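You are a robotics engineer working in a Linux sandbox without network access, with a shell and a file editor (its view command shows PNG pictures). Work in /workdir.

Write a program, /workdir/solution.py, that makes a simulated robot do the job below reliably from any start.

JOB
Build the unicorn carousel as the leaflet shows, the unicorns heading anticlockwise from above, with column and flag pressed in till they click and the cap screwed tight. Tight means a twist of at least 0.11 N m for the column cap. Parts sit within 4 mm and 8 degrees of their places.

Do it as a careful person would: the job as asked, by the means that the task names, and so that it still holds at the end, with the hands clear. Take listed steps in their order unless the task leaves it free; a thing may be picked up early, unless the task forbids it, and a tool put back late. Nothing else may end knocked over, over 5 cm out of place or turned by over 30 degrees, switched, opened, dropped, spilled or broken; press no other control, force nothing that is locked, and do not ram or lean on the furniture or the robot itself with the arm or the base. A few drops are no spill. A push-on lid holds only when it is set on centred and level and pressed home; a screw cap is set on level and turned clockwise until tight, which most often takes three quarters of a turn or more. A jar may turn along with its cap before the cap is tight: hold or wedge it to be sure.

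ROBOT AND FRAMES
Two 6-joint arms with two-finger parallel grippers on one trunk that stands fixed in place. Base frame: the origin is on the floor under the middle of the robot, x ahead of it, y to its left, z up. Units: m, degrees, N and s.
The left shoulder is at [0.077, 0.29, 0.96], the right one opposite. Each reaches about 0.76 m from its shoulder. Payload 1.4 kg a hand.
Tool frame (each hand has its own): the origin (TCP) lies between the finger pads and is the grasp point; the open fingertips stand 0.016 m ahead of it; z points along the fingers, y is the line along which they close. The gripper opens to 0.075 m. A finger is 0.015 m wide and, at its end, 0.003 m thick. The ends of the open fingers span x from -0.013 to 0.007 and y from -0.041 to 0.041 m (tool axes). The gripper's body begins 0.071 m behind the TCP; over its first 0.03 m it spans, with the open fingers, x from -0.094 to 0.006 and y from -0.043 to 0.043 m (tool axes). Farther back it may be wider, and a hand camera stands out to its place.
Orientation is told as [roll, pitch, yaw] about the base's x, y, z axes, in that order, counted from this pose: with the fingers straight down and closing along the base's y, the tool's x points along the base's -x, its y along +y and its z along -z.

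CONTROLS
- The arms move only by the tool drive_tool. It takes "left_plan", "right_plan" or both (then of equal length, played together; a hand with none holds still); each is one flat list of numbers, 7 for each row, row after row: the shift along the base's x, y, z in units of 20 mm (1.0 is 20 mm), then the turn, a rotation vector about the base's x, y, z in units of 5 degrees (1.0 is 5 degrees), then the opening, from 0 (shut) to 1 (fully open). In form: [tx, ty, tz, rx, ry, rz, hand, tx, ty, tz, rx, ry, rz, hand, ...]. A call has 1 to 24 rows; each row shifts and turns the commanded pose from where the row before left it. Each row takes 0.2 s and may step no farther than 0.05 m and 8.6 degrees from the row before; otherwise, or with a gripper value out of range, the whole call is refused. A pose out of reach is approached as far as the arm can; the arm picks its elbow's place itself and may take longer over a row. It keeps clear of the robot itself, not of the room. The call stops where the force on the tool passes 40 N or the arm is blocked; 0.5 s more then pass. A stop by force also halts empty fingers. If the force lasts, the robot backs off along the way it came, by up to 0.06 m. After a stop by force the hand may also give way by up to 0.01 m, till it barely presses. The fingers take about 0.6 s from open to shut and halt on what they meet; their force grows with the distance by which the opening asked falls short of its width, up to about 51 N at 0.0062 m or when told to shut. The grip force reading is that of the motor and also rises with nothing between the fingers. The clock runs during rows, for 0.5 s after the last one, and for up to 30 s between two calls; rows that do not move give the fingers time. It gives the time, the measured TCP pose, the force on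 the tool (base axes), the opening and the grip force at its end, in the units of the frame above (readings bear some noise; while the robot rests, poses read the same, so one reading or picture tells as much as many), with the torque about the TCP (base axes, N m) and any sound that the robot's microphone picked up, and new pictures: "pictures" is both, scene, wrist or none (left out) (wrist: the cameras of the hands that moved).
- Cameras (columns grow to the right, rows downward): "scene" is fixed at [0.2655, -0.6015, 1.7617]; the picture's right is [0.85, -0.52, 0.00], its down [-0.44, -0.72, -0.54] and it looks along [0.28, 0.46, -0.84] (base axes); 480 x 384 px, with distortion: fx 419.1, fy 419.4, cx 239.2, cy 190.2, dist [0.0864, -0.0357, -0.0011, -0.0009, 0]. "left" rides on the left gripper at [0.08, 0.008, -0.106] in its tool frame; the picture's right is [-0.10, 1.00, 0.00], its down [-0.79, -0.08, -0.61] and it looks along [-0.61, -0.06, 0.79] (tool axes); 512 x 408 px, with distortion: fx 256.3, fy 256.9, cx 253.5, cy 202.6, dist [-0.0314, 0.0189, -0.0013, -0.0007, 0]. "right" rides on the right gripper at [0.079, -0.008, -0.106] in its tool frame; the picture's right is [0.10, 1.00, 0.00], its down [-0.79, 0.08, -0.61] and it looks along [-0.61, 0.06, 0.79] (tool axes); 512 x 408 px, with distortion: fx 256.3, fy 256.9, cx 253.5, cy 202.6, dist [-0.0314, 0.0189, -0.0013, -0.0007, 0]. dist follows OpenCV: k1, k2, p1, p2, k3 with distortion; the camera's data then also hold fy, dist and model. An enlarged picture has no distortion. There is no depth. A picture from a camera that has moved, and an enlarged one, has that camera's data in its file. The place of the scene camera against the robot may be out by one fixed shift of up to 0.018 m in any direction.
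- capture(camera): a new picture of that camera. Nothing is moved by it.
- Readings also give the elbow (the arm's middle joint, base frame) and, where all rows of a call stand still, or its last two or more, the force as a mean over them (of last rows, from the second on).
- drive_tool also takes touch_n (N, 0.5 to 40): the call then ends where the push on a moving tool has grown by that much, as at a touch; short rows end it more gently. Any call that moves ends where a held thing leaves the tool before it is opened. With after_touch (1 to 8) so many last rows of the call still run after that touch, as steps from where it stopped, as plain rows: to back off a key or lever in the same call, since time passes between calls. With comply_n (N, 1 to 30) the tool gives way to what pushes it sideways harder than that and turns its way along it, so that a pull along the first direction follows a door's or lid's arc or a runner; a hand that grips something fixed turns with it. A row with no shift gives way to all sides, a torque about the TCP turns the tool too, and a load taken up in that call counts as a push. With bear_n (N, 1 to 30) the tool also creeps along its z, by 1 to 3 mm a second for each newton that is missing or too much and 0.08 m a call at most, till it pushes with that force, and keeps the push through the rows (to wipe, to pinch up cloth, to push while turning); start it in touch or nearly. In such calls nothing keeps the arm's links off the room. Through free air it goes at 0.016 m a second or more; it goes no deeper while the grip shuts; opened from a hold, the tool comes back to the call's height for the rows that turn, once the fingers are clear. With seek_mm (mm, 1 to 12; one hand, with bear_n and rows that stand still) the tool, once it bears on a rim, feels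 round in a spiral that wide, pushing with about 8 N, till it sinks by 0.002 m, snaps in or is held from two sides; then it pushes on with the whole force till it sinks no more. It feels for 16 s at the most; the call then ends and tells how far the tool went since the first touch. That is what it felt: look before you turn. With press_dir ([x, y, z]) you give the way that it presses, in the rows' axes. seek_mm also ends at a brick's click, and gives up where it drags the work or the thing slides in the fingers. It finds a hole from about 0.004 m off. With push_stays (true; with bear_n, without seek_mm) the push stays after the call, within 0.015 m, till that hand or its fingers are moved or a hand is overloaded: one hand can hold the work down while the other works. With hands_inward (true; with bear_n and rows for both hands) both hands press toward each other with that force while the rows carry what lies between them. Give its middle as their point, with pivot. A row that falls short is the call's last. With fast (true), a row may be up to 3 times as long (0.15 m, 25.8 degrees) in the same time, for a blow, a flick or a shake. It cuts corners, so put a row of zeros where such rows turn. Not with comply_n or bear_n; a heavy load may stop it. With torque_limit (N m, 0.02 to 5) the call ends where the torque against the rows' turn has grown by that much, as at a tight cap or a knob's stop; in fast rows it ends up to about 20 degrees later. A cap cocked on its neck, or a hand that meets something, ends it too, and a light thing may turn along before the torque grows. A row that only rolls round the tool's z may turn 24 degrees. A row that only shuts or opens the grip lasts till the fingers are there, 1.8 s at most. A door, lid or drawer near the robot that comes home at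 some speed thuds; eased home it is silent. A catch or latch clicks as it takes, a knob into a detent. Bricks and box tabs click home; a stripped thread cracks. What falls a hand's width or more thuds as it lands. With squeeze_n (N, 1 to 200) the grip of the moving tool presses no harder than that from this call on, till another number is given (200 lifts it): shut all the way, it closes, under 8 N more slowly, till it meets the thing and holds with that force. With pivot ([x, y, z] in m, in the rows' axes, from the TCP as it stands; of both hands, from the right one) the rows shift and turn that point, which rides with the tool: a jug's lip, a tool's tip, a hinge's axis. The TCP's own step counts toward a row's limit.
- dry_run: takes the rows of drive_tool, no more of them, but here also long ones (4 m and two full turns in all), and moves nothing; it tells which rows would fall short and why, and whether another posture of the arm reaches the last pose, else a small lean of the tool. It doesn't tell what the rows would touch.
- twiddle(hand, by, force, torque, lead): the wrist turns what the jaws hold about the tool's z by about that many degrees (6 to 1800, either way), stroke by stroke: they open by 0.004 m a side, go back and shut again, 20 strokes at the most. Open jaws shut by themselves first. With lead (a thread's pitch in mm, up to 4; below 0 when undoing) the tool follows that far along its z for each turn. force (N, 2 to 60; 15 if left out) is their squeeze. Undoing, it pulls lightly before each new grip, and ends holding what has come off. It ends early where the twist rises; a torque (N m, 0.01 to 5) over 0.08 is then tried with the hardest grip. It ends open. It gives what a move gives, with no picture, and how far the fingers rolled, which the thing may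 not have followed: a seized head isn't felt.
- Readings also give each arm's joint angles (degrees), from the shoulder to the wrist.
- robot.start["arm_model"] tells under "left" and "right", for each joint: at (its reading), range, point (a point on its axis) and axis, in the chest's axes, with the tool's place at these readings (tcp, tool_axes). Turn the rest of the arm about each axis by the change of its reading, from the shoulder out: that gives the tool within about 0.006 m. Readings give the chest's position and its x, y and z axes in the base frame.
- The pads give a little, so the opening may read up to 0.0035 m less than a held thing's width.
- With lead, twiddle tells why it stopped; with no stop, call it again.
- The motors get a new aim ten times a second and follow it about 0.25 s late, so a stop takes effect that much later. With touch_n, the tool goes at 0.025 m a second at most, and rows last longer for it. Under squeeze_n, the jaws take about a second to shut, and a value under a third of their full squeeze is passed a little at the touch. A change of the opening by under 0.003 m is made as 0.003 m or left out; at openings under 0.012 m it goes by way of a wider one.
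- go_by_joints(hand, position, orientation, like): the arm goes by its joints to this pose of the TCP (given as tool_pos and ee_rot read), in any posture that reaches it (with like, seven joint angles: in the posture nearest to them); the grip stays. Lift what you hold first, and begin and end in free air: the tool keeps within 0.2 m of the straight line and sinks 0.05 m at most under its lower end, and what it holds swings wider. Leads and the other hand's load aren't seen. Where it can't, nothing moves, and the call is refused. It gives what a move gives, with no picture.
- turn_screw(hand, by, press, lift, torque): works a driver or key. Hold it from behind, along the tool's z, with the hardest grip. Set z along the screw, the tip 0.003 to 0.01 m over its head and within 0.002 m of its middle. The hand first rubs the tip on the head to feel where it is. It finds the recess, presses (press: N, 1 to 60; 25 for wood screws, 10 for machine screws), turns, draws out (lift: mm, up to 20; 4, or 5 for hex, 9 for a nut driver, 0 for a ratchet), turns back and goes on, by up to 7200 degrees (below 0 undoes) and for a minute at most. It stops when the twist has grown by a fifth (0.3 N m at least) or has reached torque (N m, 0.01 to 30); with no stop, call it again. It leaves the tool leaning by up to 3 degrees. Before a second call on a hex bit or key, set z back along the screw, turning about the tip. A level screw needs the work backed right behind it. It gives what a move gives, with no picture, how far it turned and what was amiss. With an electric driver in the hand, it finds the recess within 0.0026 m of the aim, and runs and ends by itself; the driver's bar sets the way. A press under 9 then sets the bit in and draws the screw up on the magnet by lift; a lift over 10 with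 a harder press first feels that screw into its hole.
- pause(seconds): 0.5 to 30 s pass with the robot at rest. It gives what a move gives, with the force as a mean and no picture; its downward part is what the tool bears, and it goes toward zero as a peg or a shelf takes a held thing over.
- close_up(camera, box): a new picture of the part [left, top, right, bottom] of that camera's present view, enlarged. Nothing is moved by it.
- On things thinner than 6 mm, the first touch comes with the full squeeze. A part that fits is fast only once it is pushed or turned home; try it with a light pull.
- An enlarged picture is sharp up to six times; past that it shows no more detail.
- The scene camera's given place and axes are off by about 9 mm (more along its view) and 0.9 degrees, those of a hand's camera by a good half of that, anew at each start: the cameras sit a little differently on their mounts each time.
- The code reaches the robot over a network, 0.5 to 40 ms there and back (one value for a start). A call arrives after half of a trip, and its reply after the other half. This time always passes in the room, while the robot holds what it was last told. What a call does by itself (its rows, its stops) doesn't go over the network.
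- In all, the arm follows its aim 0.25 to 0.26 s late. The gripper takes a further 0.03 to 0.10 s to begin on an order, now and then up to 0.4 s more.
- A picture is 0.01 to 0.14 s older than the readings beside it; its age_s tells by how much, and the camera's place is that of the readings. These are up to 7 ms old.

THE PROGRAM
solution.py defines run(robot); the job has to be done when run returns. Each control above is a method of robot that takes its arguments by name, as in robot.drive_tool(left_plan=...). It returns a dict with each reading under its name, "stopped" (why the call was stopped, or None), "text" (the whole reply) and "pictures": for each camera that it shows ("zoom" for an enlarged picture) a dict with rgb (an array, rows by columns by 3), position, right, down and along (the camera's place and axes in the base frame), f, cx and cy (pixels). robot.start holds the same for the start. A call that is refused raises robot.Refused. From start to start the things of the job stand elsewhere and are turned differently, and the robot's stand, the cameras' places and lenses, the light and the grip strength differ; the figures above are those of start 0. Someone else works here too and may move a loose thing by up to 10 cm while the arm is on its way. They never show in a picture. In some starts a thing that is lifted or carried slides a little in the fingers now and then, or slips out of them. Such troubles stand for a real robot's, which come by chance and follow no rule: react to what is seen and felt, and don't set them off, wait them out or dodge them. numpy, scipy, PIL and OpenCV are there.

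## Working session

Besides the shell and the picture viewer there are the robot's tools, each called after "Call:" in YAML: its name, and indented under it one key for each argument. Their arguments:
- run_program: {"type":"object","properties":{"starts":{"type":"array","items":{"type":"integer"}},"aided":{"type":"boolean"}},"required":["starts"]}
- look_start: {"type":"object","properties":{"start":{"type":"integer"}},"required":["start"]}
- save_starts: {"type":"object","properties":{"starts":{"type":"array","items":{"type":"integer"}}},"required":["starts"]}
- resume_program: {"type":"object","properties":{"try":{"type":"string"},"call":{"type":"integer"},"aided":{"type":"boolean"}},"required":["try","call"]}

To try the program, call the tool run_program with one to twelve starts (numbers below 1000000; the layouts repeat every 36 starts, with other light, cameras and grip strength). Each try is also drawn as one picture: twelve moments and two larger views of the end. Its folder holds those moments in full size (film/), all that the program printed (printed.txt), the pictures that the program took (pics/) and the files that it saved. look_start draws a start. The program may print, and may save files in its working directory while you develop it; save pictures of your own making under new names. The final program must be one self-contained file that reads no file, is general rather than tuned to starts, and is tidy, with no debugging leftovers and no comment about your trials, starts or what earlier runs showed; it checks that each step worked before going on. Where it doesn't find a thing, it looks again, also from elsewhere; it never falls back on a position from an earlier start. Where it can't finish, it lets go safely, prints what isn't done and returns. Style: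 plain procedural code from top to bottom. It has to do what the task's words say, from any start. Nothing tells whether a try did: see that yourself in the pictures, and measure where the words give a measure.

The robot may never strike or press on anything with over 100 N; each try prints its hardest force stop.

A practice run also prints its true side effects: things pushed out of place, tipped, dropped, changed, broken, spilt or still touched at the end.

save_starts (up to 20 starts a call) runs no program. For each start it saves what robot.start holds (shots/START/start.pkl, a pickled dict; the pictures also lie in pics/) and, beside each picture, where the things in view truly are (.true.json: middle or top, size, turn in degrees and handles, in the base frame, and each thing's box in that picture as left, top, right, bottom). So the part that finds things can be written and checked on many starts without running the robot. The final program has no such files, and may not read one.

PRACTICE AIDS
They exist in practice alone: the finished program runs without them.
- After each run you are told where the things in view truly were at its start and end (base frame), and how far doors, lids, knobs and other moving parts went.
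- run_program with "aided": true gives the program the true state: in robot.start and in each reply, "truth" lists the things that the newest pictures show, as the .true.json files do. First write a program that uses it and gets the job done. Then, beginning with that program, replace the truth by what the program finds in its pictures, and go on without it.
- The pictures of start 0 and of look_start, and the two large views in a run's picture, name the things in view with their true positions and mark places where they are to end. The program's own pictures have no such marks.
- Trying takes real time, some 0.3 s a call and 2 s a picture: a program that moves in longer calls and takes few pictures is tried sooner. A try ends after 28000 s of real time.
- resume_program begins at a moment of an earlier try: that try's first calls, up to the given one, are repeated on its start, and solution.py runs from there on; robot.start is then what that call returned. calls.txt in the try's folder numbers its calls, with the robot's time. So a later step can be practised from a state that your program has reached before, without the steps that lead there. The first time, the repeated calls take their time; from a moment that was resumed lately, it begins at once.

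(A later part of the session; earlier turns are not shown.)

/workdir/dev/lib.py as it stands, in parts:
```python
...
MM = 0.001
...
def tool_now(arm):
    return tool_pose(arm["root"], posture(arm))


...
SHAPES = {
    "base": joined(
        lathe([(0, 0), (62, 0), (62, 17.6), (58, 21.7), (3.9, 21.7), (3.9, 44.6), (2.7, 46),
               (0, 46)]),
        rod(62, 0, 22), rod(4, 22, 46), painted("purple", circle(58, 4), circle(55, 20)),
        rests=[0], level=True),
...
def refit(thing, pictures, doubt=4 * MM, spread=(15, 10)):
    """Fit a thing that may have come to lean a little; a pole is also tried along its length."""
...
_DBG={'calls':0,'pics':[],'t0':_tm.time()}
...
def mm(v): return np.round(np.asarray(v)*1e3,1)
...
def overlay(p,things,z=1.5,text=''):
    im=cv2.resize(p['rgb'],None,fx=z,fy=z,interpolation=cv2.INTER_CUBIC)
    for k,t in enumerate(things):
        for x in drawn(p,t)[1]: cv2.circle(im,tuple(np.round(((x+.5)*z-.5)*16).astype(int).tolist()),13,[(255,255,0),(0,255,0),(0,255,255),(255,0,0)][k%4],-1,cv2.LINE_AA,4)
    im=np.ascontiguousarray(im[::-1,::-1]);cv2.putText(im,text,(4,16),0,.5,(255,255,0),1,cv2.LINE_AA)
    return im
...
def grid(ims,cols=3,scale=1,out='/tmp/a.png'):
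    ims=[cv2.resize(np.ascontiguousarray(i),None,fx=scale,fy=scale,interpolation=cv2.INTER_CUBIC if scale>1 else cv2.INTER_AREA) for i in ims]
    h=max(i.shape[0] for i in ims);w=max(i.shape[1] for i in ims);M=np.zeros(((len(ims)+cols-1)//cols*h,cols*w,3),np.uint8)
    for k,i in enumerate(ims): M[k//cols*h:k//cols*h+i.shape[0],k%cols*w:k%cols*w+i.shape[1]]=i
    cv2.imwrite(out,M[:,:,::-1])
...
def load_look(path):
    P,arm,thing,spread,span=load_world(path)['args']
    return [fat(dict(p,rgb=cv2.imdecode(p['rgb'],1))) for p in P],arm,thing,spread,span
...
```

```bash
cd /workdir; ./lg 074_start22 "settled|axle|poles |aim |look " 190 590 880 | head -150
```

```text
[590|1133] MISHAP the hand is not holding the white unicorn properly
[601|1156] recognise white unicorn share 0.70 colours 0.51 [299.9 419.4 754.9] lean 87.9 moved 41.7
[601|1156] gap -1.0
[601|1156] choose white unicorn 6.5 0.0
[601|1156] plan fallen unicorn left 9.5
[604|1166] gap -1.6
[604|1166] take fallen unicorn left share 0.67 colours 0.88 [ 0.6 -1.   0.4][-0.58  1.93 -0.3 ]
[609|1177]   width 50.2 2.4 [-1.3 -0.9  0.4][ 0.19  0.43 -0.87]
[618|1195] recognise fallen unicorn share 0.72 colours 0.96 [407.6 388.9 755.3] lean 88.5 moved 3.6
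[618|1195] gap -0.2
[618|1195] plan fallen unicorn left 6.3
[621|1203] gap -0.1
[621|1203] take fallen unicorn left share 0.71 colours 0.96 [ 1.  -0.2  0.1][ 0.54 -0.18  0.03]
[624|1210]   width 47.9 8.9 [-0.6  1.6  0.2][ 0.38 -0.18  0.3 ]
[634|1231] recognise fallen unicorn share 0.71 colours 0.93 [286.2 171.1 744.8] lean 89.6 moved 2.9
[634|1231] gap -1.8
[634|1231] plan fallen unicorn left 6.3
[637|1241] gap -1.2
[637|1241] take fallen unicorn left share 0.69 colours 0.85 [0.4 1.4 0.1][-0.24  0.95 -0.12]
[640|1248]   width 48.7 7.9 [-1.3  1.2 -0.9][-0.19  0.46 -0.32]
[649|1267] recognise fallen unicorn share 0.73 colours 0.98 [351.3 341.4 753.6] lean 89.7 moved 5.7
[649|1267] gap -1.1
[649|1267] plan fallen unicorn left 6.3
[652|1276] gap -0.0
[652|1276] take fallen unicorn left share 0.74 colours 0.96 [1.6 0.2 0. ][ 1.    0.35 -0.5 ]
[654|1281]   width 47.8 2.3 [-1.1  0.  -0.5][-0.   -0.16  0.34]
[665|1309] recognise fallen unicorn share 0.67 colours 0.85 [309.3 207.7 745. ] lean 91.1 moved 3.1
[665|1309] gap -1.8
[665|1309] plan fallen unicorn left 6.3
[669|1322] gap 0.2
[669|1322] take fallen unicorn left share 0.72 colours 0.94 [ 1.1 -0.5 -1.3][-2.26  0.06 -0.24]
[672|1330]   width 47.6 11.5 [0.1 0.3 0.3][-0.72 -0.22  0.11]
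[682|1350] recognise fallen unicorn share 0.61 colours 0.87 [290.1 136.1 745.3] lean 91.2 moved 12.3
[682|1350] gap -1.2
[682|1350] MISHAP the fallen unicorn cannot be taken
[691|1376] recognise white unicorn share 0.69 colours 0.88 [289.5 137.2 745.3] lean 89.2 moved 2.6
[691|1376] gap -1.4
[691|1376] choose white unicorn 6.5 0.0
[691|1376] plan fallen unicorn right 2.2
[697|1398] gap 3.5
[697|1398] take fallen unicorn right share 0.04 colours 0.00 [-2.   6.4 -0.1][-0.62 -0.1  -0.98]
[699|1402] MISHAP the fallen unicorn is not where it was
[712|1437] recognise white unicorn share 0.54 colours 0.56 [294.9 202.  745.8] lean 90.1 moved 64.7
[712|1437] gap -0.5
[712|1437] choose white unicorn 6.5 0.0
[712|1437] plan fallen unicorn left 1.6
[715|1448] gap -1.9
[715|1448] take fallen unicorn left share 0.63 colours 0.96 [-0.2 -0.6  0.4][-0.89  1.72 -0.47]
[719|1458] EVENT left ['stopped in row 3 (left hand): the held thing left the tool; the commanded pose is now the measured one']
[721|1462] MISHAP the left arm was stopped
[731|1489] recognise white unicorn share 0.61 colours 0.92 [291.4 219.2 745.4] lean 90.8 moved 13.2
[731|1489] gap -1.8
[731|1489] choose white unicorn 6.6 0.0
[731|1489] shove left 3.2 [16.3 49.2  4.5] [-19.9 -61.9   0. ] [ 0.1  -0.09 -0.99] [0. 6. 6. 6. 6.] [  4.19  19.42 138.16  17.85   5.43 -42.96]
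[742|1524] recognise fallen unicorn share 0.67 colours 0.71 [284.8 184.9 745.4] lean 89.2 moved 18.8
[742|1524] gap -1.5
[742|1524] plan fallen unicorn right 1.1
[748|1545] gap -0.9
[748|1545] take fallen unicorn right share 0.75 colours 0.68 [ 1.4  1.1 -0.4][ 0.17 -0.98 -0.3 ]
[751|1554] EVENT right ['stopped in row 3 (right hand): the held thing left the tool; the commanded pose is now the measured one']
[753|1558] MISHAP the right arm was stopped
[763|1581] recognise white unicorn share 0.65 colours 0.93 [278.9 208.3 745.9] lean 88.7 moved 17.8
[763|1581] gap -1.0
[763|1581] choose white unicorn 6.5 0.0
[763|1581] plan fallen unicorn left 2.6
[767|1595] gap -2.1
[767|1595] take fallen unicorn left share 0.66 colours 0.96 [ 1.2 -0.4  0.1][-1.53  1.47  0.03]
[770|1602] EVENT left ['stopped in row 3 (left hand): the held thing left the tool; the commanded pose is now the measured one']
[772|1607] MISHAP the left arm was stopped
[784|1637] recognise white unicorn share 0.60 colours 0.94 [281.5 220.6 745.4] lean 88.3 moved 10.9
[784|1637] gap -1.9
[784|1637] choose white unicorn 6.5 0.0
[784|1637] shove left 3.1 [-14.3  53.5   4.4] [ 18.2 -65.2   0. ] [-0.04  0.07 -1.  ] [0. 6. 6. 6. 6.] [ -2.09  18.61 138.73  25.77  -3.88 -41.16]
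[795|1672] recognise fallen unicorn share 0.64 colours 0.96 [302.7 192.1 744.8] lean 90.8 moved 17.5
[795|1672] gap -1.7
[795|1672] plan fallen unicorn left 0.9
[798|1683] gap -0.8
[798|1683] take fallen unicorn left share 0.70 colours 0.83 [ 1.6 -0.8 -0.5][-0.99  1.37 -0.53]
[801|1690]   width 47.8 2.1 [-1.6 -0.5 -1. ][-0.35  0.32 -0.38]
[810|1708] recognise fallen unicorn share 0.62 colours 0.94 [408.  360.5 754.7] lean 89.6 moved 2.5
[810|1708] gap -0.1
[810|1708] plan fallen unicorn left 1.7
[814|1719] gap -1.2
[814|1719] take fallen unicorn left share 0.64 colours 0.96 [-1.1 -0.2  0.2][-2.39  0.57 -0.16]
[816|1726]   width 23.2 1.9 [ 0.   1.4 -0.7][-0.13 -0.02 -0.08]
[818|1730] MISHAP the hand is not holding the fallen unicorn properly
[828|1754] recognise white unicorn share 0.63 colours 0.97 [394.  382.1 754.6] lean 90.0 moved 19.7
[828|1754] gap 0.0
[828|1754] choose white unicorn 6.5 0.0
[828|1754] plan fallen unicorn left 2.0
[831|1764] gap -1.8
[831|1764] take fallen unicorn left share 0.67 colours 0.96 [ 1.8 -0.3  0.2][-1.07  1.14 -0.4 ]
[834|1772]   width 22.7 3.8 [-0.8  0.4 -1.8][ 0.06  0.92 -0.82]
[836|1776] MISHAP the hand is not holding the fallen unicorn properly
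[845|1798] recognise white unicorn share 0.64 colours 0.71 [399.3 416.2 755.1] lean 92.7 moved 27.3
[845|1798] gap -1.6
[845|1798] choose white unicorn 6.5 0.0
[845|1798] plan fallen unicorn left 2.5
[849|1813] gap 0.3
[849|1813] take fallen unicorn left share 0.71 colours 0.50 [ 1.6  0.  -3.5][-2.08  2.41 -0.29]
[851|1818]   width 48.5 10.1 [1.8 0.5 0.6][ 0.08 -0.35 -0.31]
[861|1842] recognise white unicorn share 0.67 colours 0.94 [431.5 271.4 754.8] lean 90.3 moved 9.2
[861|1842] gap 0.1
[861|1842] plan fallen unicorn left 1.8
[864|1852] gap -0.9
[864|1852] take fallen unicorn left share 0.64 colours 0.96 [-0.6  1.3  0.3][-1.99  0.78 -0.  ]
[868|1861] EVENT left ['stopped in row 3 (left hand): the held thing left the tool; the commanded pose is now the measured one']
[870|1865] MISHAP the left arm was stopped
[872|1872] saved end
```

```bash
cd /workdir; ./lg 074_start22 "settled|axle|poles |aim |look " 170 575 590 | tail -12; cat > dev/t63.py <<'E'
from lib import *
from lib import _DBG
import lib,time
_DBG['draw']=0;_DBG['looks']=0; lib.say=lambda *a:0
SHAPES['fallen unicorn']=SHAPES.get('fallen unicorn')
ims=[]
for n,res in ((604,'ok'),(621,'ok'),(637,'ok'),(652,'ok'),(669,'ok'),(715,'left'),(748,'left'),(767,'left'),(798,'ok'),(814,'23'),(831,'23'),(849,'ok'),(864,'left')):
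    P,arm,thing,spread,span=load_look(f'../runs/074_start22/looks/{n:04d}.pkl')
    thing['shape']=SHAPES['white unicorn']
    refit(thing,P,5*MM,(2.5,3))
    h=inv(thing['pose'])@tool_now(arm)
    print(n,res,arm['side'],mm(h[:3,3]),'z',h[:3,2],'y',h[:3,1],'x',h[:3,0],'up',thing['pose'][2,:3],mm(arm['width']))
    ims.append(overlay(P[0],[thing],.8,f'{n} {res}'))
grid(ims,5,.75)
E
./py t63.py; grep -n "fallen" src/*.py | cut -c1-150; grep -n "^FINGER" -B3 -A28 src/*.py | cut -c1-140
```

```text
[577|1104] stroke right -34.49 25.3 [ 0.  -0.1 -0.5][ 0.09 -0.18  0.23]
[579|1108] plan white unicorn left 1.2
[583|1117] gap -0.4
[583|1117] take white unicorn left share 0.78 colours 0.67 [1.3 0.1 1. ][-0.98 -0.18 -0.56]
[587|1127]   squashed 10.6
[589|1130]   width 12.0 2.2 [ 2.   0.7 -1. ][ 0.15 -0.05  0.45]
[590|1133] MISHAP the hand is not holding the white unicorn properly
604 ok left [ 4.  47.2 -4. ] z [-0.02 -0.88  0.48] y [-1.    0.03  0.01] x [0.02 0.48 0.88] up [0.02 1.   0.04] 72.2
621 ok left [ 2.3 49.8 20.4] z [ 0.01 -0.98  0.19] y [-1.   -0.01 -0.  ] x [-0.    0.19  0.98] up [-0.01  1.    0.03] 74.6
637 ok left [ 0.5 52.6 18.7] z [-0.   -0.98  0.18] y [-1.  0.  0.] x [0.   0.18 0.98] up [-0.02  1.    0.02] 74.8
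652 ok left [-1.3 55.  18.3] z [-0.  -1.   0.1] y [-1.    0.    0.01] x [0.01 0.1  1.  ] up [-0.    1.    0.02] 74.6
669 ok left [ 0.1 54.2 16.2] z [ 0.   -0.99  0.16] y [-1.   -0.    0.01] x [0.01 0.16 0.99] up [-0.    1.    0.02] 74.8
715 left left [ 1.  59.9 29.8] z [ 0.02 -0.81 -0.59] y [ 1.    0.03 -0.01] x [-0.03  0.58 -0.81] up [-0.03  1.    0.03] 75.0
748 left right [ 0.4 50.4 30. ] z [-0.02 -0.82 -0.58] y [-1.    0.02  0.01] x [-0.01 -0.58  0.82] up [-0.    1.    0.01] 75.0
767 left left [-5.2 50.5 28.5] z [-0.   -0.81 -0.59] y [ 1.   -0.01  0.  ] x [ 0.01  0.59 -0.81] up [-0.01  1.    0.06] 68.0
798 ok left [-3.2 52.4 17.3] z [-0.   -1.    0.04] y [-1.    0.    0.02] x [0.02 0.04 1.  ] up [0.01 1.   0.02] 75.0
814 23 left [-0.5 49.1 28.6] z [-0.   -0.8  -0.59] y [ 1.  0. -0.] x [-0.    0.59 -0.8 ] up [-0.01  1.    0.05] 70.8
831 23 left [-3.  51.8 27.5] z [ 0.01 -0.79 -0.61] y [ 1.    0.01 -0.  ] x [-0.01  0.61 -0.79] up [-0.02  1.    0.01] 67.7
849 ok left [ 0.4 49.2 33.6] z [-0.02 -0.68 -0.74] y [-1.    0.01  0.01] x [-0.   -0.74  0.68] up [-0.01  1.    0.  ] 72.2
864 left left [ 0.4 53.1 31.3] z [ 0.03 -0.82 -0.58] y [1.   0.03 0.  ] x [-0.02  0.58 -0.82] up [-0.02  1.    0.02] 75.0
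src/45_parts.py:71:    "fallen unicorn": unicorn_shape(),
src/45_parts.py:143:         "fallen unicorn": (62, 12, 26, 3, (90, 270)),
src/80_handling.py:144:    unicorn["kind"] = "fallen unicorn"
src/90_steps.py:229:    fallen = is_missing(job["carrier"]) and colour_share(pictures, job["carrier"]) < 0.3
src/90_steps.py:231:        if not fallen and find_on_carrier(job, thing, pictures):
src/90_steps.py:234:    if holder_of(thing) and fallen:
src/90_steps.py:239:    if fallen:
src/50_room.py-1-# ------------------------------------------------------------------------------------ clearance
src/50_room.py-2-
src/50_room.py-3-FAR = 0.04
src/50_room.py:4:FINGER = joined(*[balls((front, half, z), (back, half, z), radius) for z, front, back, half, radius
src/50_room.py-5-                  in [(13.5, 4.5, -4.5, 1.5, 2.5), (8, 4, -10, 2, 3), (1, 3, -17, 2.5, 4),
src/50_room.py-6-                      (-8, 2, -26, 3.5, 5), (-19, 1, -37, 5.5, 6.5), (-31, -1, -49, 8, 9),
src/50_room.py-7-                      (-45, -3, -64, 10, 11), (-60, -4, -84, 12, 13)]],
src/50_room.py-8-                balls((3, 9, -26), (3, 22, -63), 5.5))["balls"]
src/50_room.py-9-PALM = joined(balls((-4, -28, -76), (-4, 28, -76), 11),
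src/50_room.py-10-              *[balls((-2, y, -76), (-86, y, -76), 9) for y in (-36, 36)],
src/50_room.py-11-              *[balls((-14, y, -86), (-76, y, -84), 17) for y in (-28, 0, 28)],
src/50_room.py-12-              balls((-44, 0, -110), (-44, 0, -180), 31), balls((-5, 0, -113), (60, 0, -115), 10),
src/50_room.py-13-              balls((87, 0, -115), (87, 0, -115), 24))["balls"]
src/50_room.py-14-IN_VIEW = 2 * len(FINGER) + 33
src/50_room.py-15-LINK_BALLS = [(3, joined(balls((0, 0, 0), (0, 0, 0), 42), balls((-70, 0, 74), (-50, 0, 74), 38))),
src/50_room.py-16-              (2, joined(balls((-60, 0, 60), (-60, 0, 220), 38))),
src/50_room.py-17-              (1, joined(balls((0, 0, 135), (0, 0, 264), 48)))]
src/50_room.py-18-ARM_SOLIDS = [(6, joined(box((-96, -62, -98), (8, 62, -30)), box((-50, -48, -30), (8, 48, 17)),
src/50_room.py-19-                         rod(31, -200, -95, (-44, 0)), box((-20, -8, -122), (70, 8, -106)),
src/50_room.py-20-                         rod(24, -135, -95, (87, 0)))),
src/50_room.py-21-              (3, joined(box((-100, -35, -38), (38, 35, 108)))),
src/50_room.py-22-              (2, joined(box((-95, -36, -40), (30, 36, 80)), rod(36, 60, 245, (-60, 0)))),
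src/50_room.py-23-              (1, joined(rod(45, -40, 300)))]
src/50_room.py-24-
src/50_room.py-25-
src/50_room.py-26-def hand_balls(opening):
src/50_room.py-27-    """Spheres (x, y, z, radius) that fill the hand; the camera's come last."""
src/50_room.py-28-    sides = np.repeat([1, -1, 0], [len(FINGER), len(FINGER), len(PALM)])[:, None] * [0, 0.5, 0, 0]
src/50_room.py-29-    return np.r_[FINGER, FINGER * [1, -1, 1, 1], PALM] + np.multiply.outer(opening, sides)
src/50_room.py-30-
src/50_room.py-31-
src/50_room.py-32-def arm_balls(arm, joints, opening):
```

View /tmp/a.png

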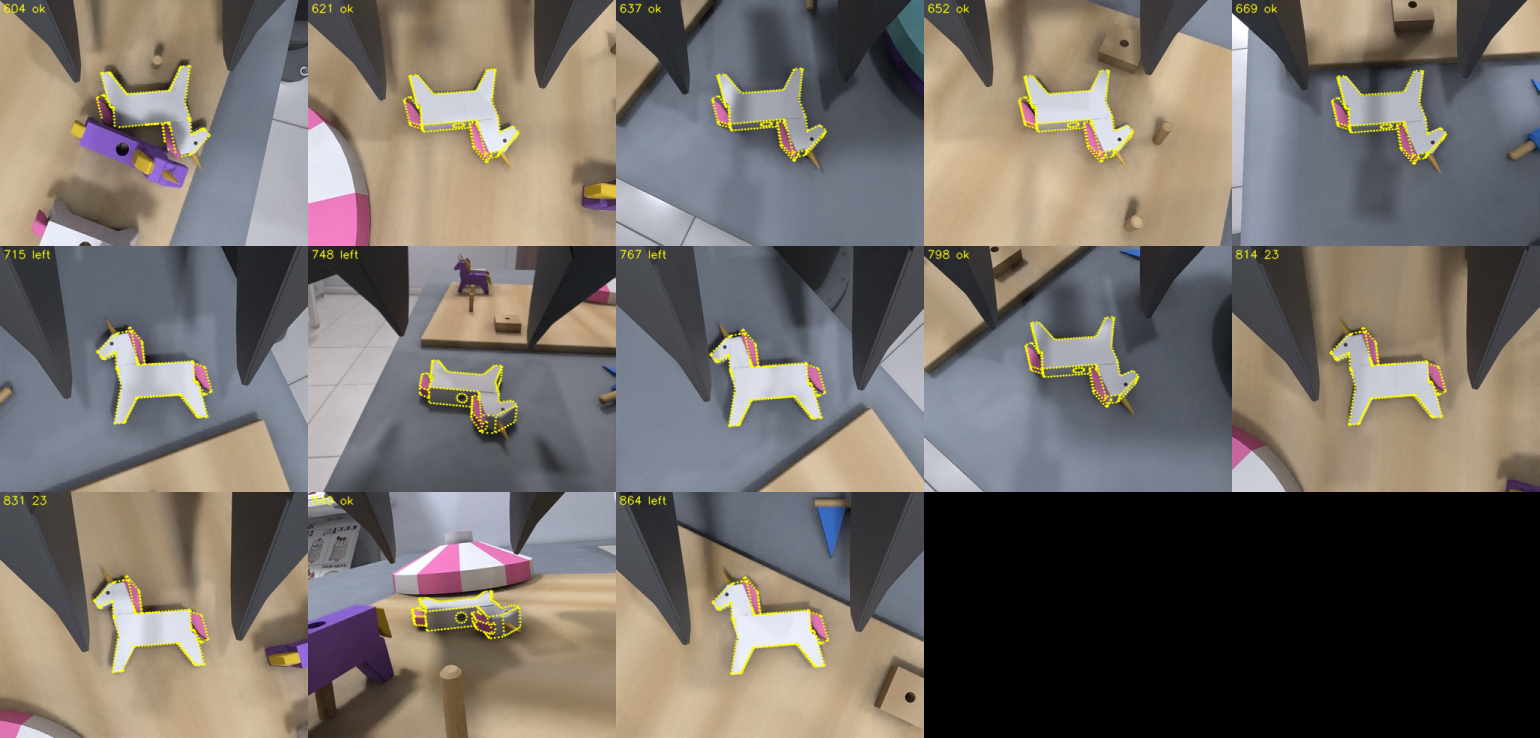

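```bash
cd /workdir; grep -l "fallen unicorn" runs/*/log.txt | while read f; do echo "== $f"; grep -E "take fallen|MISHAP.*(fallen|stopped)|recognise (white|purple|fallen) unicorn|  width" $f | grep -A2 "take fallen" | cut -c1-120 | head -14; done 2>/dev/null | head -120; sed -n 1,40p src/20_arm.py | cut -c1-130
```

```text
== runs/069_start11/log.txt
[1143|2183] take fallen unicorn left share 0.74 colours 0.83 [ 0.  -2.5  0.1][-0.06 -0.44 -0.14]
[1147|2192]   width 46.0 9.9 [ 0.4  1.5 -0.5][ 0.67 -0.8  -1.01]
[1149|2196] MISHAP the hand is not holding the fallen unicorn properly
--
[1164|2241] take fallen unicorn left share 0.77 colours 0.75 [ 0.8 -0.  -0. ][-0.67  0.36  0.32]
[1169|2252]   width 46.0 6.9 [-2.  -0.  -1.1][-0.01 -0.41 -0.17]
[1171|2255] MISHAP the hand is not holding the fallen unicorn properly
--
[1185|2293] take fallen unicorn left share 0.69 colours 0.96 [0.2 0.1 0.6][ 1.44  0.99 -0.39]
[1189|2302]   width 45.6 6.4 [ 1.2 -0.1  0.5][ 0.41 -0.5   0.05]
[1191|2306] MISHAP the hand is not holding the fallen unicorn properly
== runs/069_start2/log.txt
[1053|2141] take fallen unicorn left share 0.74 colours 0.79 [ 0.4 -0.9 -0.2][ 0.52 -0.71 -0.18]
[1056|2149]   width 44.7 8.9 [-1.3  0.6 -0.5][-0.32  0.55 -0.04]
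[1058|2152] MISHAP the hand is not holding the fallen unicorn properly
--
[1071|2190] take fallen unicorn left share 0.67 colours 0.83 [-1.6 -2.3 -0.1][ 0.24  0.81 -0.35]
[1074|2197]   width 46.3 4.8 [ 0.9  1.1 -0.4][ 0.53 -0.42  0.07]
[1076|2200] MISHAP the hand is not holding the fallen unicorn properly
--
[1092|2253] take fallen unicorn left share 0.74 colours 0.83 [ 0.6 -0.6 -0. ][-0.22  0.98  0.28]
[1097|2264]   width 46.5 7.2 [-3.2  2.1 -1.8][ 0.86  0.74 -0.05]
[1099|2268] MISHAP the hand is not holding the fallen unicorn properly
--
[1115|2315] take fallen unicorn left share 0.64 colours 0.83 [-0.  -1.3 -1.2][0.36 2.22 0.19]
[1119|2324]   width 45.0 9.2 [0.  0.1 0.1][ 0.6  -0.47  0.32]
== runs/071_start38/log.txt
== runs/074_start22/log.txt
[604|1166] take fallen unicorn left share 0.67 colours 0.88 [ 0.6 -1.   0.4][-0.58  1.93 -0.3 ]
[609|1177]   width 50.2 2.4 [-1.3 -0.9  0.4][ 0.19  0.43 -0.87]
[618|1195] recognise fallen unicorn share 0.72 colours 0.96 [407.6 388.9 755.3] lean 88.5 moved 3.6
[621|1203] take fallen unicorn left share 0.71 colours 0.96 [ 1.  -0.2  0.1][ 0.54 -0.18  0.03]
[624|1210]   width 47.9 8.9 [-0.6  1.6  0.2][ 0.38 -0.18  0.3 ]
[634|1231] recognise fallen unicorn share 0.71 colours 0.93 [286.2 171.1 744.8] lean 89.6 moved 2.9
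[637|1241] take fallen unicorn left share 0.69 colours 0.85 [0.4 1.4 0.1][-0.24  0.95 -0.12]
[640|1248]   width 48.7 7.9 [-1.3  1.2 -0.9][-0.19  0.46 -0.32]
[649|1267] recognise fallen unicorn share 0.73 colours 0.98 [351.3 341.4 753.6] lean 89.7 moved 5.7
[652|1276] take fallen unicorn left share 0.74 colours 0.96 [1.6 0.2 0. ][ 1.    0.35 -0.5 ]
[654|1281]   width 47.8 2.3 [-1.1  0.  -0.5][-0.   -0.16  0.34]
[665|1309] recognise fallen unicorn share 0.67 colours 0.85 [309.3 207.7 745. ] lean 91.1 moved 3.1
[669|1322] take fallen unicorn left share 0.72 colours 0.94 [ 1.1 -0.5 -1.3][-2.26  0.06 -0.24]
[672|1330]   width 47.6 11.5 [0.1 0.3 0.3][-0.72 -0.22  0.11]
# ------------------------------------------------------------------------------------ arm model

JOINT_AXES = (Z, Y, Y, Y, X, Z)
JOINT_STEPS = [shift(*step) for step in [
    (0, 0, 0), (0.02, 0, 0), (0, 0, 0.264), (-0.06, 0, 0.245), (0, 0, 0.074), (0, 0, 0)]]
TOOL_STEP = np.array([0.044, 0.0, 0.1663])
LOWEST = np.array([-143, -80, 26, -83, -83, -113]) * DEG
HIGHEST = np.array([143, 112, 165, 83, 83, 113]) * DEG
RESERVE = 4.6 * DEG                                                 # left beyond these ranges
LINK_MASSES = [(1, 1.4, (0, 0, 0.13)), (2, 1.0, (-0.05, 0, 0.12)), (3, 0.45, (0, 0, 0.05)),
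               (4, 0.35, (0, 0, 0.02)), (5, 0.65, (0, 0, 0.07))]
STIFFNESS = np.array([80, 80, 80, 20, 10, 10])                      # N m per radian
FRICTION = np.array([0.35, 1.1, 0.7, 0.75, 0.5, 0.55]) * DEG        # lag behind the command
SCATTER = np.array([0.1, 0.18, 0.16, 0.15, 0.16, 0.15]) * DEG       # of where a joint stops
SAG = np.array([0, 0.05, 0, 0.35, 0.9, 0]) * DEG                    # per N m, unseen by the motors
PLAY = np.array([0.16, 0.05, 0.03, 0.04, 0.08, 0.07]) * DEG
JAW = 0.075


def link_frames(root, joints):
    """The frames of the six links and of the tool."""
    frames = [root]
    for i, axis in enumerate(JOINT_AXES):
        frames.append(frames[-1] @ JOINT_STEPS[i] @ turn(axis, joints[..., i]))
    return np.stack(frames[1:] + [frames[-1] @ shift(*TOOL_STEP)], -3)


def tool_pose(root, joints):
    return link_frames(root, joints)[..., 6, :, :]


def solve_joints(root, tool):
    """Joint angles for tool poses; NaN where they are out of reach."""
    wrist = inv(root) @ tool @ shift(*-TOOL_STEP)
    swing = bearing(wrist[..., :3, 3])
    flat = turn(Z, -swing) @ wrist
    pitch = wrapped(np.arctan2(flat[..., 0, 2], flat[..., 2, 2]) - np.pi / 2) + np.pi / 2
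    out = flat[..., 0, 3] - 0.02 - 0.074 * np.sin(pitch)
    high = flat[..., 2, 3] - 0.074 * np.cos(pitch)
    upper, fore = 0.264, np.hypot(0.06, 0.245)
```

```bash
cd /workdir; cat src/87_headings.py | cut -c1-140 | head -92; grep -n "HOLDS\[" src/*.py | cut -c1-150
```

```text
# ---------------------------------------------------------------------- the unicorns' headings

def view_unicorns():
    """Look under the canopy with both hands and find how far each unicorn is turned on its pole."""
    unicorns, centre = things_of(*UNICORNS), carry(carousel()[0]["pose"], 0.085 * UP)
    points, pictures = np.vstack([carry(one["pose"], COAT * MM) for one in unicorns]), []
    for arm in WORLD["arms"]:
        park(other(arm))
        postures = viewpoints(arm, centre, 0.09, (0.22, 0.4), (0, 22))
        pictures += [snap(arm, centre, 0.1)
                     for _ in tour(arm, postures, points, things_of("column", "canopy"), 2, 0.3)]
    looked(pictures, arm, None, None, 90)  #D
    for span in (90, 6):
        study(pictures, None, None, span)
    for unicorn in unicorns:
        find_heading(pictures, unicorn)


def find_heading(pictures, unicorn):
    """Fit a unicorn from each of the headings at which its outline lies best on the edges."""
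    place, scores = unicorn["carrier"]["pose"] @ shift(*unicorn["seat"][:3, 3]), []
    poses = place @ turn(Z, np.arange(-64, 65, 4) * DEG)
    for unicorn["pose"] in poses:
        edges = []
        for picture in pictures:
            _, spots, normals = drawn(picture, unicorn)
            x, y = np.round(spots).astype(int).T + SLIDE
            edges.extend(edge_maps(picture)[directions(normals), y, x])
        scores.append(sum(edges) / (len(edges) + 20))
    share = refine(unicorn, pictures, poses[np.argsort(scores)[-3:]], 1.5 * MM, (0.7, (2, 2, 5)))
    say("heading", unicorn["kind"], f"share {share:.2f}", unicorn["points"], md(difference(unicorn["pose"], place)))  #D
    if share > 0.5:
        yaw = bearing((inv(place) @ unicorn["pose"])[:3, 0])
        unicorn["seat"] = shift(*unicorn["seat"][:3, 3]) @ turn(Z, yaw)
    ride()


def plan_nudge(unicorn, count=3000):
    """A cost, an arm and a pose in the frame of the unicorn's pole, in which the shut fingertips
    have pushed its head or its tail, whichever stands out, back in line."""
    yaw, fingers = bearing(unicorn["seat"][:3, 0]), hand_balls(0.0)[:2 * len(FINGER)]
    skew, dip, roll = RANDOM.uniform((-35, 0, -112), (35, 35, 112), (count, 3)).T * DEG
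    holds = (shift(-np.sign(yaw) * 17 * MM * np.cos(yaw), 0, unicorn["seat"][2, 3] + 24 * MM)
             @ hand_pose(np.pi / 2 + skew, np.pi / 2 - dip) @ turn(Z, roll) @ shift(z=-14 * MM))
    holds[:, 1, 3] -= (carry(holds, fingers[:, :3])[..., 1] + fingers[:, 3]).max(1) + 5.6 * MM
    tools, best = unicorn["carrier"]["pose"] @ holds, (np.inf, None, None)
    for arm in WORLD["arms"]:
        joints = solve_joints(arm["root"], tools)
        costs = awkwardness(joints) + abs(skew)
        good = cheapest(costs + RANDOM.uniform(0, 1, count), 500)
        others = all_but(unicorn, unicorn["carrier"])
        costs = costs[good] + crowding(arm, joints[good], 0.0, others)
        for i in cheapest(costs, 5):
            if costs[i] < best[0] and way_out(arm, tools[good[i]], 0, WORLD["things"]) is not None:
                best = (costs[i], arm, holds[good[i]])
    return best


def nudge(unicorn, arm, hold):
    pole = unicorn["carrier"]
    park(other(arm))
    approach(arm, pole["pose"] @ hold, 0.0, 10)
    before = unicorn["pose"]
    share = refine(unicorn, [snap(arm, middle_of(unicorn), 0.07)], [before], 5 * MM, (2.5, 1.5))
    say("nudge", arm["side"], f"share {share:.2f}", md(difference(unicorn["pose"], before)))  #D
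    tool = shift(*(unicorn["pose"] - before)[:3, 3] * (share > 0.45)) @ pole["pose"] @ hold
    glide(arm, tool, 0.005)
    settle(arm, tool, 14 * MM * UP, gauge_for(0.8, 3), 2)
    say("  nudged", md(difference(tool_now(arm), tool)), arm["wrench"])  #D
    draw_back(arm, WORLD["things"])
    set_jaws(arm, 0.04)


def line_up(unicorn):
    """Nudge a unicorn back in line or, while the cap is free, spin it to where that can be done."""
    options = []
    for spin in [0] if things_of("crown")[0]["placed"] else np.arange(-150, 181, 30) * DEG:
        spin_model(spin)
        cost, arm, hold = plan_nudge(unicorn)
        options.append((cost + 2 * (abs(spin) > DEG) + abs(spin) / np.pi, spin, arm, hold))
        spin_model(-spin)
    cost, spin, arm, hold = min(options, key=lambda option: option[0])
    say("line up", unicorn["kind"], f"{cost:.1f}", dg(spin), np.array([one[0] for one in options]))  #D
    if arm is None:
        raise Trouble("a unicorn that has turned is out of reach")
    if abs(spin) > DEG:
        spin_deck(spin)
    else:
        nudge(unicorn, arm, hold)


def check_headings():
src/30_motion.py:22:    narrow = np.clip((arm["width"] / MM + 0.8 * thin) / HOLDS[thing["kind"]][0], 0.7, 1)
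src/75_plans.py:12:    _, low, high, _, *sides = HOLDS[kind]
src/75_plans.py:88:    opening, obstacles = (HOLDS[thing["kind"]][0] + 10) * MM, all_but(thing)
src/75_plans.py:103:        hand = moved_balls(inv(mount), hand_balls(HOLDS[kind][0] * MM)[:IN_VIEW])
src/75_plans.py:122:            free = gaps(moved_balls(poses[keep], hand_balls((HOLDS[kind][0] + 8) * MM)),
src/75_plans.py:148:    openings = np.minimum(HOLDS[thing["kind"]][0] * MM + 2 * spare, JAW)
src/75_plans.py:172:    opening, costs = (HOLDS[kind][0] + 6) * MM, costs[keep]
src/80_handling.py:34:    ready = approach(arm, before @ plan["hold"], plan["opening"], HOLDS[thing["kind"]][3])
src/80_handling.py:82:    width = HOLDS[arm["held"]["kind"]][0]
src/80_handling.py:98:    width = max(HOLDS[thing["kind"]][0] * MM, arm["width"])
src/85_turning.py:186:    if abs(arm["width"] / MM - HOLDS["cap"][0]) > 4:
```

```bash
cd /workdir; sed -n 1,110p src/85_turning.py | cut -c1-140
```

```text
# ------------------------------------------------------------------------ turning about the axis

STEP = 5 * DEG
LEAD = 3.2 * MM / (2 * np.pi)                 # the cap's way down for each radian
TWIST, ENOUGH = 0.165, 0.14                   # N m aimed at and accepted; 0.11 is asked
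FELT = 0.05                                   # N m that stand out from the readings' noise


def arcs(arm, point, opening, obstacles, wanted):
    """The best run of tool poses, STEP apart and anticlockwise, in which the fingertips grip an
    upright axis at a point; gives its cost, too."""
    headings = bearing(point - arm["root"][:3, 3]) + np.arange(-30, 31) * STEP
    best = (np.inf, None)
    for tilt in np.arange(0, 71, 10) * DEG:
        tools = (shift(*point) @ hand_pose(headings, np.full(len(headings), tilt))
                 @ shift(-3 * MM, 0, -7 * MM))
        joints = solve_joints(arm["root"], tools)
        costs = awkwardness(joints)
        good = np.isfinite(costs)
        costs[good] += crowding(arm, joints[good], opening, obstacles)
        for length in range(3, min(int(abs(wanted) / STEP) + 2, 37)):
            runs = np.lib.stride_tricks.sliding_window_view(costs, length + 1).max(1)
            cost = runs.min() + 0.6 * np.ceil(abs(wanted) / STEP / length - 0.01)
            if cost < best[0]:
                best = (cost, tools[runs.argmin():][:length + 1])
    return best


def stroke(arm, tools):
    """Turn what stands between the jaws along a run of tool poses; gives by how much."""
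    set_jaws(arm, 0)
    if not 0.02 < arm["width"] < 0.035:
        raise Trouble("the hand is not holding the column's top")
    start = tool_now(arm)
    follow(arm, solve_joints(arm["root"], tools[1:]), 0.011, learn=False)
    angle = difference(tool_now(arm), start)[5]
    say("stroke", arm["side"], dg(angle), mm(arm["width"]), md(difference(tool_now(arm), tools[-1])))  #D
    return angle


def spin_deck(angle):
    """Turn the deck, with all that is on it, by the column's neck or by the cap on that."""
    column, capped = things_of("column")[0], things_of("cap")[0]["placed"]
    neck, opening = carry(column["pose"], (158 if capped else 146) * MM * UP), 0.043
    options = [(*arcs(arm, neck, opening, WORLD["things"], angle), arm) for arm in WORLD["arms"]]
    _, tools, arm = min(options, key=lambda option: option[0])
    if tools is None:
        raise Trouble("the deck cannot be turned")
    tools = tools[::int(np.sign(angle))]
    park(other(arm))
    approach(arm, tools[0], opening, 8)
    glide(arm, tools[0])
    while True:
        run = tools[:round(abs(angle) / STEP) + 1]
        settle(arm, run[0], np.zeros(3), ROUGH, 2)
        turned = stroke(arm, run)
        spin_model(turned)
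        angle -= turned
        set_jaws(arm, opening)
        if abs(angle) < 2 * STEP:
            break
        follow(arm, solve_joints(arm["root"], run[::-1][1:]), 0.02)
    draw_back(arm, WORLD["things"])


def rim_grips(arm):
    """Tool poses in which the fingertips pinch the deck's rim from above and below; best first."""
    around, skew, dip = RANDOM.uniform((0, -25, 10), (360, 25, 25), (4000, 3)).T * DEG
    tools = (things_of("deck")[0]["pose"] @ turn(Z, around) @ shift(75 * MM, 0, 7.5 * MM)
             @ turn(Z, np.pi + skew) @ turn(Y, np.pi / 2 + dip)
             @ turn(Z, RANDOM.choice([-90, 90], len(dip)) * DEG)
             @ shift(-1.5 * MM, 0, (7.5 * np.sin(dip) - 9) * MM))
    joints = solve_joints(arm["root"], tools)
    costs = awkwardness(joints) + 2 * dip + abs(skew)
    good = cheapest(costs, 600)
    costs = costs[good] + crowding(arm, joints[good], 0.028, WORLD["things"])
    return [(costs[i], tools[good[i]]) for i in cheapest(costs, 12)]


def plan_screwing(point, chance):
    """The arm that is to turn the cap, its strokes, and the pose in which the other one holds.

    Chance has a say in the choice, so that a plan that has failed is not simply repeated.
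    """
    best = (np.inf, None, None, None)
    for holder, bias in zip(WORLD["arms"], RANDOM.uniform(0, chance, 2)):
        for cost, tool in rim_grips(holder):
            busy = arm_things(holder, solve_joints(holder["root"], tool))
            more, tools = arcs(other(holder), point, 0.044, WORLD["things"] + [
                {**one, "kind": "arm"} for one in busy], 2 * np.pi)
            cost += more + bias + RANDOM.uniform(0, chance)
            if cost < best[0] and way_out(holder, tool, 0.028, WORLD["things"]) is not None:
                best = (cost, other(holder), tools, tool)
    if best[1] is None:
        raise Trouble("the cap cannot be reached for screwing")
    say("screwing", best[1]["side"], f"{best[0]:.1f}", len(best[2]), dg(np.arccos(-best[2][0, 2, 2])))  #D
    return best[1:]


def moment_about(arm, point, count):
    """The mean of some readings of the moment about the upright through a point of the tool."""
    wrenches = [arm["wrench"]]
    for _ in range(count - 1):
        take_readings(WORLD["robot"].pause(seconds=0.5))
        _DBG["calls"] += 1  #D
        wrenches.append(arm["wrench"])
    wrench = np.mean(wrenches, 0)
    return wrench[5] - np.cross(tool_now(arm)[:3, :3] @ point, wrench[:3])[2]
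```

```bash
cd /workdir; sed -n 32,168p src/50_room.py | cut -c1-130; grep -n "def lay_down" -A26 src/70_search.py | cut -c1-130; sed -n 68,82p src/65_views.py; grep -n "^def glide" -A14 src/30_motion.py
```

```text
def arm_balls(arm, joints, opening):
    frames = link_frames(arm["root"], joints)
    groups = [(6, hand_balls(opening))] + [(link, shape["balls"]) for link, shape in LINK_BALLS]
    return np.concatenate([moved_balls(frames[..., link, :, :], rows) for link, rows in groups], -2)


def moved_balls(pose, rows):
    centres = carry(pose, rows[..., :3])
    return np.concatenate([centres, np.broadcast_to(rows[..., 3:], centres.shape[:-1] + (1,))], -1)


def arm_things(arm, joints=None):
    """The arm as obstacles for the other one."""
    frames = link_frames(arm["root"], posture(arm) if joints is None else joints)
    return [{"shape": shape, "pose": frames[link], "berth": 0.02} for link, shape in ARM_SOLIDS]


def gaps(spheres, obstacles, floor=TABLE):
    """The least distance, up to FAR, from each set of spheres to the table and the obstacles."""
    flat = spheres.reshape(-1, 4)
    order = np.argsort(flat[:, 2] - flat[:, 3])
    centres, radii = flat[order, :3], flat[order, 3]
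    lows = centres[:, 2] - radii
    least = np.minimum(lows - floor, FAR)
    for thing in obstacles:
        pose, shape, berth = thing["pose"], thing["shape"], thing.get("berth", 0)
        middle, span = middle_of(thing), shape["radius"] + berth + FAR
        count = np.searchsorted(lows, middle[2] + span)
        apart = centres[:count] - middle
        near = np.flatnonzero(np.einsum("ij,ij->i", apart, apart) < (span + radii[:count]) ** 2)
        if not len(near):
            continue
        local = (centres[near] - pose[:3, 3]) @ pose[:3, :3]
        for solid in shape["solids"]:
            x, y, z = (abs(local - solid[:3]) - solid[3:6]).T
            side = (np.hypot(np.maximum(x, 0), np.maximum(y, 0))
                    + np.minimum(np.maximum(x, y), 0) - solid[6])
            distance = (np.hypot(np.maximum(side, 0), np.maximum(z, 0))
                        + np.minimum(np.maximum(side, z), 0))
            least[near] = np.minimum(least[near], distance - radii[near] - berth)
    result = np.empty(len(flat))
    result[order] = least
    return result.reshape(spheres.shape[:-1]).min(-1)


def own_gap(arm, joints):
    """The distance from the hand's body to the same arm's upper arm."""
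    frames = link_frames(arm["root"], joints)
    x, y, z = np.moveaxis(carry(inv(frames[:, 1]) @ frames[:, 6], PALM[:, :3]), -1, 0)
    return (np.sqrt(x * x + y * y + (z - np.clip(z, 0, 0.264)) ** 2) - PALM[:, 3]).min(-1) - 0.05


def room(arm, joints, obstacles=None):
    """The clearance of the arm, and of what it holds, at these postures."""
    if obstacles is None:
        obstacles = all_but(arm["held"]) + arm_things(other(arm))
    spheres = arm_balls(arm, joints, arm["width"])
    if arm["held"]:
        load = moved_balls(tool_pose(arm["root"], joints) @ arm["grip"],
                           arm["held"]["shape"]["balls"])
        spheres = np.concatenate([spheres, load], -2)
    return np.minimum(gaps(spheres, obstacles), own_gap(arm, joints))


def free_way(arm, start, end):
    """Whether the straight way between two postures is clear; near tight ends less room will do."""
    distance = 0.45 * abs(end - start).max()
    part = np.linspace(0, 1, int(distance / 0.012) + 2)
    rooms = room(arm, start + part[:, None] * (end - start))
    needed = np.minimum(rooms[0] + 0.12 * distance * part, rooms[-1] + 0.12 * distance * (1 - part))
    return bool((rooms > np.minimum(needed - 2 * MM, 0.022)).all())


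def escape(arm, joints):
    """Small steps from a posture in a tight spot out into the open, upward if in doubt."""
    path, gap = [joints], room(arm, joints[None])[0]
    for _ in range(25):
        if gap > 0.027:
            break
        tool = tool_pose(arm["root"], path[-1])
        size = np.clip(gap, 5 * MM, 0.015) * np.repeat([1, 2], 3)
        steps = RANDOM.normal(0, 1, (120, 6))
        steps[:60, 3:] = 0
        steps = unit(steps) * size
        options = solve_joints(arm["root"], np.array([nudged(tool, step) for step in steps]))
        rooms, good = np.full(len(options), -1.0), leeway(options) > min(leeway(path[-1]), 0)
        rooms[good] = room(arm, options[good])
        gains = (rooms - gap + 0.3 * steps[:, 2]) * (rooms > min(gap, 0.012))
        if gains.max() > 0:
            path, gap = path + [options[gains.argmax()]], rooms[gains.argmax()]
    return path


def join_up(arm, start, goal):
    """A clear path between two postures in the open, or None: paths grow from both ends."""
    if free_way(arm, start, goal):
        return [start, goal]
    grown = [[start]], [[goal]]
    for number, spread in enumerate(np.repeat([10, 20, 35, 20, 45, 20, 45], 2) * DEG):
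        own, far = grown[number % 2], grown[1 - number % 2]
        tips, aims = [np.array([path[-1] for path in paths]) for paths in (own, far)]
        stops = RANDOM.choice(tips, 120)
        rise = shift(*RANDOM.uniform((-0.08, -0.05, 0), (0.03, 0.05, 0.16), (30, 3)).T)
        stops[:30] = solve_joints(arm["root"], rise @ tool_pose(arm["root"], stops[:30]))
        stops[30:] += (RANDOM.uniform(0, 0.7, (90, 1)) * (RANDOM.choice(aims, 90) - stops[30:])
                       + RANDOM.normal(0, spread, (90, 6)))
        stops = stops[leeway(stops) > 0]
        stops = stops[room(arm, stops) > 0.028]
        for stop in sorted(stops, key=lambda stop: norm(stop - start) + norm(stop - goal))[:24]:
            path = own[norm(tips - stop, axis=1).argmin()]
            if free_way(arm, path[-1], stop):
                own.append(path + [stop])
                for i in norm(aims - stop, axis=1).argsort()[:2]:
                    if free_way(arm, stop, aims[i]):
                        return (own[-1] + far[i][::-1])[::1 - 2 * (number % 2)]
    return None


def find_way(arm, goal):
    """A clear path to a posture, or None."""
    away, back = escape(arm, posture(arm)), escape(arm, goal)
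    between = join_up(arm, away[-1], back[-1])
    if between is None:
        return None
    path = away[:-1] + between + back[::-1][1:]
    for i in range(len(path) - 2, 0, -1):
        if free_way(arm, path[i - 1], path[i + 1]):
            del path[i]
    return path[1:]


def travel(arm, goal):
    for _ in range(3):
        path = find_way(arm, goal)
        if path:
            return follow(arm, path)
    raise NoWay(f"there is no clear way for the {arm['side']} arm")
168:def lay_down(thing, pictures):
169-    """Move a loose thing along the line of sight till it rests on the table or on a board."""
170-    gap = ground_gap(thing["shape"], thing["pose"])
171-    flat = abs(wrapped(lean(thing["pose"]), 90 * DEG)) < 3 * DEG or thing["kind"] == "flag"
172-    if -8 * MM < gap < (5 * MM if flat else 0):
173-        sight = unit(sum(unit(picture["pose"][:3, 3] - middle_of(thing)) for picture in pictures))
174-        step = sight * sight[2] / (sight[2] ** 2 + 0.2)       # a level view tells no distance
175-        thing["pose"] = shift(-gap * step[0], -gap * step[1], -gap) @ thing["pose"]
176-    say("gap", mm(gap))  #D
177-
178-
179-def colour_share(pictures, thing):
180-    """Of a thing's coloured points that nothing else hides, the share that shows its colour."""
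181-    others, hits = [one for one in all_but(thing) if one["sure"]], [0]
182-    for picture, (colour, local) in itertools.product(pictures, thing["shape"]["paint"]):
183-        points, eye = carry(thing["pose"], local), picture["pose"][:3, 3]
184-        seen = ~(hidden_by_balls(picture["hands"], points, eye)
185-                 | hidden_by_things(others, points, eye))
186-        shown = sample(np.float32(coloured(picture, colour, 0.1)), pixels(picture, points)[None])
187-        hits.extend(shown[0, seen])
188-    return np.mean(hits)
189-
190-
191-def recognise(thing, pictures):
192-    """Find a thing's exact pose in close pictures; tells whether it is there."""
193-    looked(pictures, pictures[0]["arm"], thing, "recognise", 0)  #D
194-    maps, before = evidence(pictures, thing), thing["pose"]
def park(arm):
    """Draw the arm back to its own side; with a part in its hand, it stays above the table."""
    rest = np.array([15 * arm["sign"], -15, 90, 75, 0, 0]) * DEG
    if arm["held"]:
        place = shift(max(WORLD["middle"][0] - 0.06, 0.36), 0.36 * arm["sign"], TABLE + 0.24)
        rest = solve_joints(arm["root"], place @ hand_pose(0.0, 35 * DEG))
    if effort(arm, rest) > 5 * DEG:
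        travel(arm, rest)


# ---------------------------------------------------------------------------------- calibration

CALIBRATION_SPREAD = np.r_[[6 * MM] * 3, [DEG] * 3, [3 * MM] * 3, [0.5 * DEG] * 3,
                           0, [1.5 * DEG] * 5, [0.3] * 12]

139:def glide(arm, goal, pace=0.012, learn=True):
140-    follow(arm, line(arm, tool_now(arm), goal)[1:], pace, learn)
141-
142-
143-def gauge_for(shifts, turns, slant=(0, 0)):
144-    """A matrix that measures errors against tolerances in mm and degrees; up may be aslant."""
145-    tolerances = np.diag(np.r_[np.broadcast_to(shifts, 3) * MM, np.broadcast_to(turns, 3) * DEG])
146-    tolerances[:2, 2] = tolerances[2, 2] * np.asarray(slant)
147-    return inv(tolerances)
148-
149-
150-def settle(arm, goal, point, gauge, tries):
151-    """Bring a point that rides on the tool precisely to where the goal pose puts it.
152-
153-    Sticking joints cannot make small steps and stop with some scatter. So as few joints as
```

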